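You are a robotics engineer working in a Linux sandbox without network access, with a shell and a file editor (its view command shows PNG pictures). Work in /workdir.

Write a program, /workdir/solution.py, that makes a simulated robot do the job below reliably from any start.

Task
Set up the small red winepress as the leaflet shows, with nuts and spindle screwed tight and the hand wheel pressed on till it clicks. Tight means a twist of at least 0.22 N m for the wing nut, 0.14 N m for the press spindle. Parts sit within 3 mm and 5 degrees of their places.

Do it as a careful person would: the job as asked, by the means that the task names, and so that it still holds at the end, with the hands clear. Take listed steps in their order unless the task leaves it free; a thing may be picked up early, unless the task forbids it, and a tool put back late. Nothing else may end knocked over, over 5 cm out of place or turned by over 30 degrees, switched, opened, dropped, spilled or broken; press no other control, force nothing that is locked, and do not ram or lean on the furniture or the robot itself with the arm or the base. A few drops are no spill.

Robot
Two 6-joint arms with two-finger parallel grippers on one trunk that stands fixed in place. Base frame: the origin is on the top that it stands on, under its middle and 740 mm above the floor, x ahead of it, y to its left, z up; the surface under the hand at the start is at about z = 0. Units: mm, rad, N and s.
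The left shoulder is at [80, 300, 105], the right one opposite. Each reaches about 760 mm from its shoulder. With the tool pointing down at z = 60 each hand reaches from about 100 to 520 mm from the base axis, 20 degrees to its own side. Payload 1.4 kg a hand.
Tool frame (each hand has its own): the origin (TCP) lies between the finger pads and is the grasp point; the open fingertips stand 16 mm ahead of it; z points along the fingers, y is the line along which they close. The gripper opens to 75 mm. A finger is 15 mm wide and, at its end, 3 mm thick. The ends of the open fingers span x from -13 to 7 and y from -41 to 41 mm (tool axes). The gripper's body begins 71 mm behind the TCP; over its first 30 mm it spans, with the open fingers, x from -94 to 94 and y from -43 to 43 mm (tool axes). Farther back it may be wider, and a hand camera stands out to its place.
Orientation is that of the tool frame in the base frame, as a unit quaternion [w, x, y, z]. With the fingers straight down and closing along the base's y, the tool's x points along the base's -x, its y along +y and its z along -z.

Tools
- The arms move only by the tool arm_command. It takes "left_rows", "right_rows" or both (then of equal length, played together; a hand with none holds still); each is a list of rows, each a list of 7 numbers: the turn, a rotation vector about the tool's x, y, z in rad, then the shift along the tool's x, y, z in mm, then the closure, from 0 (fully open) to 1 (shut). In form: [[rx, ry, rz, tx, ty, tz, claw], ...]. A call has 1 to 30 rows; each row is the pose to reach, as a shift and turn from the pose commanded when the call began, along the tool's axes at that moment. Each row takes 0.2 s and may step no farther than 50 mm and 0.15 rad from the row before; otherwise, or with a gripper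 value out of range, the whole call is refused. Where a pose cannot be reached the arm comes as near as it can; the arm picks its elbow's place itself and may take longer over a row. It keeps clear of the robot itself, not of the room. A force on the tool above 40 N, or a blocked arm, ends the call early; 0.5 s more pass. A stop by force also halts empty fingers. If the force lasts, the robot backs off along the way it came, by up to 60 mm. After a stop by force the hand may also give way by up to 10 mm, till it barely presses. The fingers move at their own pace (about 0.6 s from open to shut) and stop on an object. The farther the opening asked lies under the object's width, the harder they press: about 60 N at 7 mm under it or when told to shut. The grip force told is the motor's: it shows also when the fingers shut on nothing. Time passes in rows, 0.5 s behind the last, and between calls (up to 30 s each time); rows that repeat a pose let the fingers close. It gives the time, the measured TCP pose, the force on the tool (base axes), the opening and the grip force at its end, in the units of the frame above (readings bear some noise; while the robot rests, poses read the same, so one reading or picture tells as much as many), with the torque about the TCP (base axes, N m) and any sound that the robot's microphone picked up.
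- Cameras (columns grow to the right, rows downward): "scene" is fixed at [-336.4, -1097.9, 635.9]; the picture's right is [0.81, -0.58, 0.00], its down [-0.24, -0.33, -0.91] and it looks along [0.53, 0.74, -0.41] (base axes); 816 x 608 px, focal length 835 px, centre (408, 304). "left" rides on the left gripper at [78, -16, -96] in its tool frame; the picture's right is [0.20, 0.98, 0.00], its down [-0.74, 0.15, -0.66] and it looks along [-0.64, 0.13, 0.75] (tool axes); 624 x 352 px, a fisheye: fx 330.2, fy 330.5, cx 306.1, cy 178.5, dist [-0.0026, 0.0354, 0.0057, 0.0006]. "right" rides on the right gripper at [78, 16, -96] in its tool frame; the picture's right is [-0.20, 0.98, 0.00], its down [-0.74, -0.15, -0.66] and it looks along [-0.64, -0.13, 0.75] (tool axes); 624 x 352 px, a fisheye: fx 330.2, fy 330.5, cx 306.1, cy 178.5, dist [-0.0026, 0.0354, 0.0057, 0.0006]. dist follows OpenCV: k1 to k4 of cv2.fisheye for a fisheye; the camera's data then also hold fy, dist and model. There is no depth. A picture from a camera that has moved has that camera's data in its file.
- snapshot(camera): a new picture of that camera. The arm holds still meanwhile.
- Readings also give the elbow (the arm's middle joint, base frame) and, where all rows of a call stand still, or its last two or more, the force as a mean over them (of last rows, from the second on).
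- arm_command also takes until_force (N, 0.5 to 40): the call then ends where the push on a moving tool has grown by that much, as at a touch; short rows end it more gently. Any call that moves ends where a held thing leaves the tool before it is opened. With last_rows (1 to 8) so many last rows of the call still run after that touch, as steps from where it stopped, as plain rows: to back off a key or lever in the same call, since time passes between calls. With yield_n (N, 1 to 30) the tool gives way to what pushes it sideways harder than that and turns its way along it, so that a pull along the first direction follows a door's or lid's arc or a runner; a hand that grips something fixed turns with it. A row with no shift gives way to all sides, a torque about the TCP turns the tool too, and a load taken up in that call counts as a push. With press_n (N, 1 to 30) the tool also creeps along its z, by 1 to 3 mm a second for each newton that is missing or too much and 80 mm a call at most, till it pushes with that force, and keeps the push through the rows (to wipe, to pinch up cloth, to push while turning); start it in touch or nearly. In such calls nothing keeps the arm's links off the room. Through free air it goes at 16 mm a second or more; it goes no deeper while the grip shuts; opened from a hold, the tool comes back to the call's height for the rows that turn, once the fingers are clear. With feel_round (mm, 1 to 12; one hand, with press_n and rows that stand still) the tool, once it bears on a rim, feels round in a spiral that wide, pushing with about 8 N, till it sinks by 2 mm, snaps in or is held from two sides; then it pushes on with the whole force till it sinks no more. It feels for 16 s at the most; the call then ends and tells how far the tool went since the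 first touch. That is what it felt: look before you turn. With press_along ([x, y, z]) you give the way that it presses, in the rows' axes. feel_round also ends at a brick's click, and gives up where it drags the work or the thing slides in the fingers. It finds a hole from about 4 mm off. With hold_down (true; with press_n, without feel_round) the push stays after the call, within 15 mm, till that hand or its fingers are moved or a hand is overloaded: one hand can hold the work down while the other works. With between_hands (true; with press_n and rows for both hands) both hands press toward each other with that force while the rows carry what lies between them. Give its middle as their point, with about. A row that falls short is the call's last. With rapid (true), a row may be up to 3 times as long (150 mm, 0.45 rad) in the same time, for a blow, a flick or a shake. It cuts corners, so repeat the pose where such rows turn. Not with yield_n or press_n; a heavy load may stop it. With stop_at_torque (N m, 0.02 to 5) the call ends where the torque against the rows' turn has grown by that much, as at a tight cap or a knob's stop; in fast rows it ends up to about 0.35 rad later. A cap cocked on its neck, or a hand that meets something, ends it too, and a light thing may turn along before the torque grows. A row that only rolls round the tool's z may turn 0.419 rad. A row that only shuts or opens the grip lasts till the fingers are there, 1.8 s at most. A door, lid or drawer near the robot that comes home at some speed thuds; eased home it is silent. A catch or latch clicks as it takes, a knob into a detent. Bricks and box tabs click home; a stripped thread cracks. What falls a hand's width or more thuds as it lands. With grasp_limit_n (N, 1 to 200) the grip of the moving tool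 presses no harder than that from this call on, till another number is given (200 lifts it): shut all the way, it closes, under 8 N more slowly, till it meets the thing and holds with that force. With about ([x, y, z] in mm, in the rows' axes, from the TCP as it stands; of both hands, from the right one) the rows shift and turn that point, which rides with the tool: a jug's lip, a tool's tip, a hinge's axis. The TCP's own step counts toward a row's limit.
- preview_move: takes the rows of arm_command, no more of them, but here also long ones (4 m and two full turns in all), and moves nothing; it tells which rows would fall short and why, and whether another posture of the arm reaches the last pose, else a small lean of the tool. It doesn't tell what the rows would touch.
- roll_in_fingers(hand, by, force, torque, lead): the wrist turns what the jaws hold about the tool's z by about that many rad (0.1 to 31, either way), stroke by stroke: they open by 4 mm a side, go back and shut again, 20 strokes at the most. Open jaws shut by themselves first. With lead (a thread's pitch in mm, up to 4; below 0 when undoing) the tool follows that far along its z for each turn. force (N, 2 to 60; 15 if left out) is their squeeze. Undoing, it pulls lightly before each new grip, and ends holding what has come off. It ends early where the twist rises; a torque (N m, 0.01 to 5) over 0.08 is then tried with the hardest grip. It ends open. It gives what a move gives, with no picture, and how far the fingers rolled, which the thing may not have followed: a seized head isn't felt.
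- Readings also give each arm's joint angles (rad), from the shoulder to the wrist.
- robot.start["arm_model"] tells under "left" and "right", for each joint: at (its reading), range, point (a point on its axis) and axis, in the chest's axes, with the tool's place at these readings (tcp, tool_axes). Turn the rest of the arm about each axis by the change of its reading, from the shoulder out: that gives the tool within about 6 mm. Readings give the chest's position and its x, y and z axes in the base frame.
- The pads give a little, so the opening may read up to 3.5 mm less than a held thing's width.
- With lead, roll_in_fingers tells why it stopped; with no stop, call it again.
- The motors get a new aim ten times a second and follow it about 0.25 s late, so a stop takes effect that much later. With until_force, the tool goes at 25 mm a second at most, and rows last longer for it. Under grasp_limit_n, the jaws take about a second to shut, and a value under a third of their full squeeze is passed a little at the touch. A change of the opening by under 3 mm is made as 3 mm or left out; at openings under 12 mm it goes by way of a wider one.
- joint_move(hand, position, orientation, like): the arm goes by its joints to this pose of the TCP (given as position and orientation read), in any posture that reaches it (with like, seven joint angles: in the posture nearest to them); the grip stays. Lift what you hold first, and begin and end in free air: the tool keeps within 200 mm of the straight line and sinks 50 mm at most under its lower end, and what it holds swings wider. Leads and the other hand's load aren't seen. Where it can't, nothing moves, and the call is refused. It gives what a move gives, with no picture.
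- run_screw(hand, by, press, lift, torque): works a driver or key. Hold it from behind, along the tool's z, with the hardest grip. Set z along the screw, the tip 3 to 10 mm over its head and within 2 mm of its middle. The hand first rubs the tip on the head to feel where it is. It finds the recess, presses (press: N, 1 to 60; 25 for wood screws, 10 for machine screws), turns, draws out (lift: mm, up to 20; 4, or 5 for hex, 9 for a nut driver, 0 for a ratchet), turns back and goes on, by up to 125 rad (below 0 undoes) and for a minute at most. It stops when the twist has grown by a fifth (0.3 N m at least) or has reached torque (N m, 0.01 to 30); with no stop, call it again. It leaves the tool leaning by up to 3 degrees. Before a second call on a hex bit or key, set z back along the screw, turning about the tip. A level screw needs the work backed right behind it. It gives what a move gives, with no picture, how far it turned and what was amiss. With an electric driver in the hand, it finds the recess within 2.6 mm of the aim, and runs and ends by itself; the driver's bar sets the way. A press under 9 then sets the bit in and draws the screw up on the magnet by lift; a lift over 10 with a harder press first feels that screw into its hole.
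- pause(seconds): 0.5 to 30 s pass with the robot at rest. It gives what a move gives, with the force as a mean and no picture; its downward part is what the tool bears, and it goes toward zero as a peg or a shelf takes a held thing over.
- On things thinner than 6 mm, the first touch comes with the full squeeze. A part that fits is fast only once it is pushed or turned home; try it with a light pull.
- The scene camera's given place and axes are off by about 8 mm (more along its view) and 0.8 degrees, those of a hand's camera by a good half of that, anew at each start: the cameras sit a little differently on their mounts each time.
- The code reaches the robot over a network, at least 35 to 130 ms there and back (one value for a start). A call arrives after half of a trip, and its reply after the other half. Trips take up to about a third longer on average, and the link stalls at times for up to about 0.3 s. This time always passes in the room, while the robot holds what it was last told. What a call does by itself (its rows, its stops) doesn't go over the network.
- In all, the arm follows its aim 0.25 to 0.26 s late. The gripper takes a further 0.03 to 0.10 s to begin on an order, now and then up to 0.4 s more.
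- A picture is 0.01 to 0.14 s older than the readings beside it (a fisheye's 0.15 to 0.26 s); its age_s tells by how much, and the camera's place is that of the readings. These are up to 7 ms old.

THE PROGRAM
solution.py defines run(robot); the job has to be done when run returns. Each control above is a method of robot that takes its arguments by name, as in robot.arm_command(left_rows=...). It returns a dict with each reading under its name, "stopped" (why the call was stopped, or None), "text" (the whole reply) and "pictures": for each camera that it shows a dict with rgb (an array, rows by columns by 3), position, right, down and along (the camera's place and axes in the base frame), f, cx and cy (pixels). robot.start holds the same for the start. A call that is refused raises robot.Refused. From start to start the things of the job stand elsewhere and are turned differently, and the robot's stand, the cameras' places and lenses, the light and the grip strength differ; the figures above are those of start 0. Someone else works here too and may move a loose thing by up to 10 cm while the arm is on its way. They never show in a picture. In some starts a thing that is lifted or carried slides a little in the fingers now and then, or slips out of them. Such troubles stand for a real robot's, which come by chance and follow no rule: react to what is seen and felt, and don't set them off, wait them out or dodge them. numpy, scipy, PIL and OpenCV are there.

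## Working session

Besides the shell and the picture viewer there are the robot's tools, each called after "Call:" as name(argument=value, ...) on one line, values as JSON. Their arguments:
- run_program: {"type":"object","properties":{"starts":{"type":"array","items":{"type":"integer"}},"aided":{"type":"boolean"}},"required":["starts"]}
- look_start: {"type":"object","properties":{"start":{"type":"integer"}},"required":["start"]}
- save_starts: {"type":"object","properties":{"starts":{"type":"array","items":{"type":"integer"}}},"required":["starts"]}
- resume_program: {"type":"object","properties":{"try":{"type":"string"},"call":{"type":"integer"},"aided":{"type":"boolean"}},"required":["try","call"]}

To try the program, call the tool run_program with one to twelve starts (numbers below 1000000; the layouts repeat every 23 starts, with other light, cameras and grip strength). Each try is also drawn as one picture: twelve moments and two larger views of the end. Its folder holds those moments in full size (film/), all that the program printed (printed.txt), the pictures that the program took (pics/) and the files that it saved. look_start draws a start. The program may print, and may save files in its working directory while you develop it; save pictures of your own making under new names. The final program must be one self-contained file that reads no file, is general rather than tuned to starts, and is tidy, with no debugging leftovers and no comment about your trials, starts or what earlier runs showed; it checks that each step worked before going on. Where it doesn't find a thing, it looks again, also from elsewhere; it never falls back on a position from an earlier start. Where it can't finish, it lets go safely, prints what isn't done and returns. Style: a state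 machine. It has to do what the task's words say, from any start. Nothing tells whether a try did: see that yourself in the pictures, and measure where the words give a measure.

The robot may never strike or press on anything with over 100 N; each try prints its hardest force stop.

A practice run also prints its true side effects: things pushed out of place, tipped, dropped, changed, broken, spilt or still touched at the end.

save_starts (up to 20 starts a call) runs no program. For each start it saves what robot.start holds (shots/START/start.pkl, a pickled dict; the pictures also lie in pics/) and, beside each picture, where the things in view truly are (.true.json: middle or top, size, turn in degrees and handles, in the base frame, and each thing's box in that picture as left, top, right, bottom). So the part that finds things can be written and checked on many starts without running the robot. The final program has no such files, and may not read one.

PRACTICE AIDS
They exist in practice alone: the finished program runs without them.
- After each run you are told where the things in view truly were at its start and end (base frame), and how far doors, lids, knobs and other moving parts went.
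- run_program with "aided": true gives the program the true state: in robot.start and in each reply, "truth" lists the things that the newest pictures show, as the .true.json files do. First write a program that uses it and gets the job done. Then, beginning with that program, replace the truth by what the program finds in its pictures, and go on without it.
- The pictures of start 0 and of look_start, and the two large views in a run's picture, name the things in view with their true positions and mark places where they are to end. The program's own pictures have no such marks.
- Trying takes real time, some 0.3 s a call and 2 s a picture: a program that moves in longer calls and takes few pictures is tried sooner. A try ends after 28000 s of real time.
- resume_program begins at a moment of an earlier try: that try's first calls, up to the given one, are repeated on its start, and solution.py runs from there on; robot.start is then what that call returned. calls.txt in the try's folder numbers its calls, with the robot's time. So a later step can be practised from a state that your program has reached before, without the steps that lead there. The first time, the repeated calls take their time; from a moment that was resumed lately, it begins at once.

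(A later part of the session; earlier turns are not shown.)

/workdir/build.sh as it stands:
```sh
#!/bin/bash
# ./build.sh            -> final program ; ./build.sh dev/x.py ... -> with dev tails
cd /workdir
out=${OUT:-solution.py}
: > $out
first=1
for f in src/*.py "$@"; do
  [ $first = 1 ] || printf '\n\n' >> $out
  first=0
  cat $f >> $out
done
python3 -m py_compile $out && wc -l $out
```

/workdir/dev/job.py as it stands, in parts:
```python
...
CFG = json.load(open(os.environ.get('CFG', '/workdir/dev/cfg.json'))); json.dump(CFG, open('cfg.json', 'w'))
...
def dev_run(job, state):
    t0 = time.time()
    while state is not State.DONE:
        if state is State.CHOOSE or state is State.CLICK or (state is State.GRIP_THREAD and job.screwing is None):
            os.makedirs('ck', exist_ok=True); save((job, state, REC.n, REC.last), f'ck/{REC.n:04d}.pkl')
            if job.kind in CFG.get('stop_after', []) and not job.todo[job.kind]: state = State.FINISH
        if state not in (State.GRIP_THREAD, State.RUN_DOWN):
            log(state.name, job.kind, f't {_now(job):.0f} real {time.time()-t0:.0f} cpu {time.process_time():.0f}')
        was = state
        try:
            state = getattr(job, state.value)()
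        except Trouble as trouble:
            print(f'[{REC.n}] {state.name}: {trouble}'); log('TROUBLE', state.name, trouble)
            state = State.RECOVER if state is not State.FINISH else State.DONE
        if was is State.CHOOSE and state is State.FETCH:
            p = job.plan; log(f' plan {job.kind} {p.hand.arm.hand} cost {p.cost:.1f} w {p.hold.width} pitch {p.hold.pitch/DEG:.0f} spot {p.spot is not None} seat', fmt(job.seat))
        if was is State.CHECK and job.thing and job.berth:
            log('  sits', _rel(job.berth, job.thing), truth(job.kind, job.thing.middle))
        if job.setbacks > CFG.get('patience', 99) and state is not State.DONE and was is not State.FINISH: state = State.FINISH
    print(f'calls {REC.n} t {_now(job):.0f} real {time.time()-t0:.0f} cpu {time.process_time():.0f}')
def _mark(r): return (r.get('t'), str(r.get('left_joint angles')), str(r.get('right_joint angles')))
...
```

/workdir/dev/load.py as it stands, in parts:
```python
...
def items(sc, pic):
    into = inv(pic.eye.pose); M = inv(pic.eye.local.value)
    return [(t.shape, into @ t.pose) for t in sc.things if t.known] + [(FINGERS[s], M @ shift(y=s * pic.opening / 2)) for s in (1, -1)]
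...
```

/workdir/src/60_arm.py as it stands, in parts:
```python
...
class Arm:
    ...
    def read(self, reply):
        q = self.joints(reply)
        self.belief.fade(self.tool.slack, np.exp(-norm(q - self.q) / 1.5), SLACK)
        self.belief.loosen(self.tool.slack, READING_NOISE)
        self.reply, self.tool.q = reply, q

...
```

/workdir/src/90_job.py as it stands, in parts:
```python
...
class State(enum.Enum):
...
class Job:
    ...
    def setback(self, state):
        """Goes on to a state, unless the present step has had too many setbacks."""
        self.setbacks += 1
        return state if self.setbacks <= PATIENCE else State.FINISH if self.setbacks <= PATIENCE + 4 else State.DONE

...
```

```bash
cd /workdir && cat src/70_scene.py; cat dev/rec.py dev/keep.py dev/dbg.py dev/sum.py
```

```text
# ---------------------------------------------------------------------------
# The scene: both arms and all things, kept up to date from pictures
# ---------------------------------------------------------------------------

# Postures of the left arm (mirrored for the right) whose pictures cover its side of the table.
SURVEY = np.array([
    [1.3, -0.15, 1.5, 1.4, 0.7, -1.9], [1.1, 0.2, 1.35, 1.3, 0.95, -1.85], [1.05, -0.35, 1.85, 1.4, 0.95, -1.85],
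    [0.05, -0.1, 1.55, 1.25, 0.8, -1.8], [-0.35, 0.1, 1.25, 1.3, 0.45, -1.8], [-0.2, -0.4, 1.55, 1.45, 0, 0],
    [-0.35, -0.2, 1.55, 1.45, -0.8, 1.85], [0.25, -0.1, 1.65, 1.3, -0.85, 1.8], [-0.3, -0.55, 1.85, 1.45, -0.9, 1.8]])
SURVEY_OPENINGS = (75, 15, 45, 15, 15, 75, 15, 30, 15)
PARK = np.array([0.6, -0.5, 1.6, 1.35, 0, 0])
FINDING_ORDER = ("press", "ring", "hoop", "yoke", "rack", "block", "plunger", "wheel", "beaker", "parcel", "spindle", "nut")
ON_TABLE = np.array([1, 1, 0.02, 2e-4, 2e-4, 0.02])
USUAL_SUPPORT = {"parcel": 0.35, "spindle": 0.56, "beaker": 0.63, "nut": 0.66}
CONVINCING, DOUBTFUL = 0.62, 0.45
COARSE_TO_FINE = ((12, 5), (8, 2.5), (4, 1.3), (3, 0.8))


def mirrored(q, side):
    return q * [side, 1, 1, 1, side, side]


class Sighting:
    """A shape that is fixed to a frame, as one picture shows it."""

    def __init__(self, picture, frame, shape, screens, reach, offset=np.eye(4)):
        self.picture, self.frame, self.offset = picture, frame, offset
        self.edges = Edges(picture, shape, self.pose, screens, reach)

    @property
    def pose(self):
        return inv(self.picture.eye.pose) @ self.frame.pose @ self.offset

    def term(self, blur):
        T, G = self.frame.relative(self.picture.eye)
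        return (adjoint(inv(self.offset)) @ G, *self.edges.pull(T @ self.offset, blur))


class Scene:
    def __init__(self, robot):
        self.belief = Belief()
        self.arms = [Arm(robot, self.belief, hand) for hand in ("left", "right")]
        counts = dict.fromkeys(SHAPES, 1) | {"stave": 8, "nut": 2}
        self.things = [Thing(self.belief, kind) for kind, count in counts.items() for _ in range(count)]
        self.press, self.bench = self.one("press"), None
        for stave, place in zip(self.all("stave"), RACK_PLACES):
            stave.put(place, [0.4, 0.4, 0.1, 0.002, 0.002, 0.01], self.one("rack"))

    def all(self, kind):
        return [thing for thing in self.things if thing.kind == kind]

    def one(self, kind):
        return self.all(kind)[0]

    def fit(self, sightings, schedule):
        """Updates the belief from the sightings that `sightings(reach)` makes, coarse to fine."""
        def rounds():
            for reach, blur in schedule:
                seen = [sighting for sighting in sightings(reach) if sighting.edges.count > 3]
                for _ in range(3):
                    yield [sighting.term(blur) for sighting in seen]
        self.belief.update(rounds())

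    def sightings(self, pictures, things, reach):
        known = [thing for thing in self.things if thing.known]
        poses = np.array([thing.pose for thing in known])
        for picture in pictures:
            seen = inv(picture.eye.pose) @ poses
            middles = np.array([apply(T, thing.shape.middle) for T, thing in zip(seen, known)])
            cones = np.arcsin(np.minimum(1, [thing.shape.radius for thing in known] / norm(middles)))
            for k, thing in enumerate(known):
                if thing in things and angle_between(middles[k], UP) < 1.0 + cones[k]:
                    near = np.flatnonzero(angle_between(middles, middles[k]) < cones + cones[k])
                    screens = [apply(seen[j], known[j].shape.triangles) for j in near if j != k]
                    yield Sighting(picture, thing, thing.shape, [picture.gripper] + screens, reach)

    def finger_sightings(self, pictures, reach):
        for picture, side in itertools.product(pictures, (1, -1)):
            others = np.r_[GRIPPER_BODY.triangles, THICK_FINGERS[-side].triangles - [0, side * picture.opening / 2, 0]]
            screens = [apply(inv(picture.eye.local.value), others)]
            yield Sighting(picture, picture.eye.parent, FINGERS[side], screens, reach, shift(y=side * picture.opening / 2))

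    def survey(self):
        """Takes pictures from above with both hands. Each keeps the arm's slack at its moment."""
        for arm in self.arms:
            arm.fix_aim()
            part = np.linspace(0, 1, 9)[1:]
            lean = turn(2, arm.q[0]) @ turn(1, -0.55 * part) @ turn(2, -arm.q[0])
            lift = shift(z=(270 - arm.pose[2, 3]) * part) @ about(arm.pose[:3, 3], lean) @ arm.pose
            arm.follow(np.r_[arm.tool.joints_for(lift), [mirrored(PARK, arm.side)]])
        pictures = []
        for arm in self.arms:
            for q, opening in zip(mirrored(SURVEY, arm.side), SURVEY_OPENINGS):
                arm.claw = 1 - opening / FULL_OPENING
                arm.follow(np.linspace(arm.q, q, 30))
                tool = Tool(arm.tool.parent, arm.side, arm.tool.errors, self.belief.add(np.zeros(6), SLACK), arm.q)
                pictures.append(arm.snapshot(Frame(self.belief, tool, arm.eye.local)))
            arm.follow(np.linspace(arm.q, mirrored(PARK, arm.side), 30))
        return pictures

    def find_mount(self, arm, pictures):
        """Tries the camera all round its given place, and keeps the place from which the fingers fit best."""
        seen = list(self.finger_sightings([picture for picture in pictures if picture.wood is arm.wood], 30))
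        moves = shift(*lattice(span(8, 1), span(8, 1), span(12, 2)).T)
        scores = sum(sighting.edges.agreement(inv(moves) @ sighting.pose, 2).sum(1) for sighting in seen)
        arm.eye.local.value = arm.eye.local.value @ moves[scores.argmax()]

    def calibrate(self, pictures):
        """Finds the arms' errors from the fingers, from shared features and from the table's plane."""
        for arm in self.arms:
            self.find_mount(arm, pictures)
        self.fit(lambda reach: self.finger_sightings(pictures, reach), COARSE_TO_FINE[1:])
        for picture in pictures:
            picture.place_gripper()
        features = {picture: picture.features() for picture in pictures}
        overlaps = [Overlap(a, b, features) for a, b in itertools.combinations(pictures, 2)]
        overlaps = [overlap for overlap in overlaps if overlap.rays.shape[1] >= 8]
        self.belief.update([overlap.term(blur) for overlap in overlaps] for blur in (30, 20, 12, 8, 5, 3, 2, 1, 1))
        table = table_plane(pictures)
        for arm in self.arms:
            arm.tool.parent.local.value = inv(table) @ arm.tool.parent.pose
        ahead = level_grid((120, -150), (500, 150), 10).reshape(-1, 3)
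        for arm in self.arms:
            own = [(picture, apply(inv(picture.eye.pose), ahead)) for picture in pictures if picture.wood is arm.wood]
            seen = [picture.tints_at(points[picture.shows(points, [picture.gripper])]) for picture, points in own]
            arm.wood[:] = np.median(np.concatenate(seen), 0)
        return overlaps

    def take_stock(self):
        """Surveys the table, calibrates both arms and finds the things."""
        lasting = len(self.belief.unknowns)
        pictures = self.survey()
        overlaps = self.calibrate(pictures)
        top = TopView(pictures, AREA)
        self.bench = Bench(top)
        sheet = find_leaflet(np.concatenate([overlap.points() for overlap in overlaps]))
        if sheet is not None:
            self.one("leaflet").put(sheet, ON_TABLE * [2, 2, 1, 1, 1, 0.5])
        for kind in FINDING_ORDER:
            for thing in self.all(kind):
                self.locate(thing, top, RESTS[kind][:1], 0.15)
        self.fit(lambda reach: self.sightings(pictures, self.parts(), reach), COARSE_TO_FINE[2:])
        self.belief.drop_after(lasting)

    def parts(self):
        return [thing for thing in self.things if thing.known and thing.kind != "leaflet"]

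    def support(self, picture, thing):
        """How well the picture bears out a thing's outline, against what is usual; 0 if it hardly shows it."""
        for sighting in self.sightings([picture], [thing], 3):
            if sighting.edges.count > 12:
                return sighting.edges.agreement(sighting.pose, 0.9).mean() / USUAL_SUPPORT.get(thing.kind, 0.72)
        return 0.0

    def examine(self, arm, thing, doubt, frame=None, instead=None):
        """Fits the scene to a new picture and tells how well it bears the thing out.

        The fit is tried with the thing as it was, shifted by `doubt` and at `instead`; if none of these
        convinces, also with the arm farther off. A thing that no fit finds is left as it was.
        """
        picture, eye = arm.snapshot(), arm.eye.pose[:3, 3]
        near = [other for other in self.parts() if other is thing or norm(other.middle - eye) < 200 + other.shape.radius]
        before = self.belief.save()

        def attempt(scale, handicap, pose=None, wide=False):
            self.belief.restore(before)
            if pose is not None:
                thing.local.value = thing.local.value @ inv(thing.pose) @ pose
            thing.loosen(scale * doubt, frame)
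            self.belief.loosen(arm.tool.slack, 3 * SLACK * wide)
            self.fit(lambda reach: self.sightings([picture], near, reach), ((26, 10),) * wide + COARSE_TO_FINE)
            support = self.support(picture, thing)
            return support - handicap, support, self.belief.save()

        outcomes = [attempt(0.1, 0), attempt(1, 0.1)] + ([] if instead is None else [attempt(0.3, -0.03, instead)])
        if max(outcome[1] for outcome in outcomes) < CONVINCING + 0.15:
            outcomes += [attempt(0.1, 0.1, instead, True), attempt(1.5, 0.15, None, True)]
        _, support, state = max(outcomes, key=lambda outcome: outcome[0])
        self.belief.restore(state if support > DOUBTFUL else before)
        if support <= DOUBTFUL:
            near = [other for other in near if other is not thing]
            self.fit(lambda reach: self.sightings([picture], near, reach), COARSE_TO_FINE)
        return support

    def locate(self, thing, top, rests, least_merit):
        """Looks for a thing wherever the table is free."""
        thing.found = False
        staves = [stave.local.value for stave in self.all("stave") if stave.parent is thing and stave.found]
        shape = make_rack(staves) if thing.kind == "rack" else thing.shape
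        grid = top.grid + 4 * UP
        allowed = (self.bench.inset(grid) > -30) & (np.minimum(self.distance(grid, 10), STAND.distance(grid)) > 3)
        screens = {picture: [picture.gripper] for picture in top.pictures}
        guesses = [Guess(thing.kind, shape, pose, top.pictures, screens) for rest in rests
                   for pose in top.candidates(thing.kind, shape, *rest, allowed, 3 if shape.radius > 50 else 8)]
        guesses = [guess for guess in guesses if self.distance(apply(guess.pose, shape.skin), 0).min() > -5
                   and sum(norm(guess.middle - place) < 10 for place in thing.missed_at) < 3]
        best = max(guesses, key=lambda guess: guess.merit, default=None)
        if best and best.merit > least_merit:
            thing.put(best.pose, 2 * ON_TABLE)
            self.bench.take_in(apply(best.pose, shape.skin))

    def distance(self, points, enough, but=()):
        """The distance of points from the things, exact up to `enough`."""
        nearest = np.full(points.shape[:-1], float(enough))
        solids = [(thing.shape, thing.pose) for thing in self.things if thing.known and thing not in but]
        for shape, pose in solids:
            offsets = points - apply(pose, shape.middle)
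            near = np.einsum("...i,...i", offsets, offsets) < (shape.radius + enough) ** 2
            if near.any():
                nearest[near] = np.minimum(nearest[near], shape.distance(apply(inv(pose), points[near])))
        return nearest
import pickle, time, os, sys
np.set_printoptions(precision=2, suppress=True, linewidth=200)
class Recorder:
    def __init__(s, robot):
        s.r = robot; s.start = robot.start; s.Refused = robot.Refused; s.n = 0; s.truths = []; globals()['REC'] = s; s.f = open('log.pkl', 'wb'); s.put('start', {}, robot.start); s.wait = 0
    def put(s, name, k, r):
        if isinstance(r, dict) and r.get('pictures'):
            r = {**r, 'pictures': {c: {**p, 'rgb': cv2.imencode('.png', p['rgb'], [cv2.IMWRITE_PNG_COMPRESSION, 1])[1]} for c, p in r['pictures'].items()}}
        pickle.dump((name, k, r), s.f); s.f.flush()
    def __getattr__(s, name):
        def call(**k):
            s.n += 1; t = time.time()
            try: r = getattr(s.r, name)(**k)
            except s.Refused as e:
                s.put(name, k, str(e)); print('REFUSED', name, e); raise
            s.wait += time.time() - t
            s.put(name, k, r)
            if r.get('truth'): s.truths = s.truths[-5:] + [r['truth']]
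            if r.get('stopped'): print('STOPPED', s.n, name, r['stopped'])
            return r
        return call
import pickle, io
def _names():
    g = globals(); m = {id(v): ('g', k) for k, v in g.items() if isinstance(v, (type, Shape))}
    m.update({id(v): ('s', k) for k, v in SHAPES.items()})
    m.update({id(v): ('p', k) for k, v in g.get('PARTS', {}).items()}); return m
def save(obj, path):
    m = _names()
    class P(pickle.Pickler):
        def persistent_id(s, o):
            if type(o).__name__ in ('Recorder', 'Replay', 'Fake') : return ('r', 0)
            return m.get(id(o))
    with open(path, 'wb') as f: P(f).dump(obj)
def restore(path, robot=None):
    class U(pickle.Unpickler):
        def persistent_load(s, p): return robot if p[0] == 'r' else {'g': globals(), 's': SHAPES, 'p': globals().get('PARTS')}[p[0]][p[1]]
    with open(path, 'rb') as f: return U(f).load()
# dev helpers: overlays of every examined picture, checkpoints
def _crop(im, cx, cy, w, h, z, lab='', gain=1.0):
    M = np.float32([[z, 0, -(cx - w / 2) * z + (z - 1) / 2], [0, z, -(cy - h / 2) * z + (z - 1) / 2]])
    o = cv2.warpAffine(im, M, (int(w * z), int(h * z)), flags=cv2.INTER_CUBIC)
    return np.ascontiguousarray((255 * (o / 255.) ** (1 / gain)).astype(np.uint8)[..., ::-1])
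LOGF = None
def log(*a):
    global LOGF
    LOGF = LOGF or open('dev.txt', 'w')
    print(f'[{REC.n}]', *a, file=LOGF, flush=True)
def fmt(T):
    v = six_vector(T) if np.ndim(T) == 2 else T
    return '(' + ' '.join(f'{x:.1f}' for x in v[:3]) + ' | ' + ' '.join(f'{x/DEG:.1f}' for x in v[3:]) + ')'
_snap = Arm.snapshot
def _snapshot(s, eye=None):
    global LAST
    LAST = _snap(s, eye); return LAST
Arm.snapshot = _snapshot
def overlay(sc, pic, name):
    im = _crop(pic.rgb, 312, 176, 624, 352, 2, gain=1.25)
    for sg in sc.sightings([pic], sc.parts(), 2):
        if sg.edges.count:
            for u, v in (sg.edges.uv + .5) * 2 - .5: cv2.rectangle(im, (int(u), int(v)), (int(u) + 1, int(v) + 1), (0, 255, 0), -1)
    cv2.putText(im, f'{REC.n} {name}', (330, 60), 0, .8, (0, 255, 255), 2); os.makedirs('ov', exist_ok=True)
    cv2.imwrite(f'ov/{REC.n:04d}.jpg', im, [cv2.IMWRITE_JPEG_QUALITY, 90])
_exam = Scene.examine
def _examine(s, arm, thing, *a, **k):
    l0, t0 = thing.local.value, arm.pose; r = _exam(s, arm, thing, *a, **k)
    log(f' examine {thing.kind} sup {r:.2f} moved', fmt(inv(l0) @ thing.local.value), 'tool', fmt(inv(t0) @ arm.pose)); overlay(s, LAST, thing.kind); return r
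Scene.examine = _examine
def truth(kind, near):
    for r in reversed(REC.truths):
        L = [t for t in r if kind in t['name'].split()[-1]]
        if L:
            t = min(L, key=lambda t: norm(np.array(t['centre']) - near)); return t['centre'], t['yaw'], t['tilt']
START = int(os.getcwd().split('start')[-1].split('_')[0])
import sys,re
for run in sys.argv[1:]:
    print('==',run); cur=''
    for l in open(f'/workdir/runs/{run}/dev.txt'):
        n=l.split(']')[0][1:]; l=l.split('] ',1)[1].rstrip()
        if l.startswith(' plan'):
            if cur: print(cur)
            w=l.split(); cur=f'[{n}] {w[1]} {w[2][0]} c{w[4]} w{w[6]} p{w[8]}'+(' SPOT' if w[10]=='True' else '')+(f' a{w[-1][:-3]}' if w[1]=='stave' else '')+' '
        elif 'try_seat' in l: cur+='+' if 'True' in l else '-'
        elif 'sits' in l: cur+=' sits '+l.split('sits ')[1].split(')')[0]+')'
        elif 'TROUBLE' in l: cur+=f' !![{n}]'+l[8:60]+' '
        elif l.startswith(('SEARCH','DRAG','SET_DOWN','TIGHTEN','CLICK')): cur+=' '+l.split()[0]
    print(cur)
```

```bash
cd /workdir && python3 - <<'E'
s=open('dev/job.py').read()
s=s.replace("state = State.RECOVER if state is not State.FINISH else State.DONE","state = job.setback(State.RECOVER)")
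s=s.replace("if job.setbacks > CFG.get('patience', 99) and state is not State.DONE and was is not State.FINISH: state = State.FINISH","if job.setbacks > CFG.get('patience', 99) and state is not State.DONE and was is not State.FINISH: state = State.FINISH")
s=s.replace("    print(f'calls {REC.n}","    print('left', [k for k, v in job.todo.items() if v])\n    print(f'calls {REC.n}")
open('dev/job.py','w').write(s)
E
echo '{"patience": 6, "resume": {}}' > dev/cfg.json
./build.sh dev/rec.py dev/keep.py dev/dbg.py dev/job.py; df -h /workdir /tmp; du -sh runs
```

```text
2713 solution.py
Filesystem      Size  Used Avail Use% Mounted on
/dev/vda        252G  2.9G   79G   4% /
/dev/vda        252G  2.9G   79G   4% /
1.1G	runs
```

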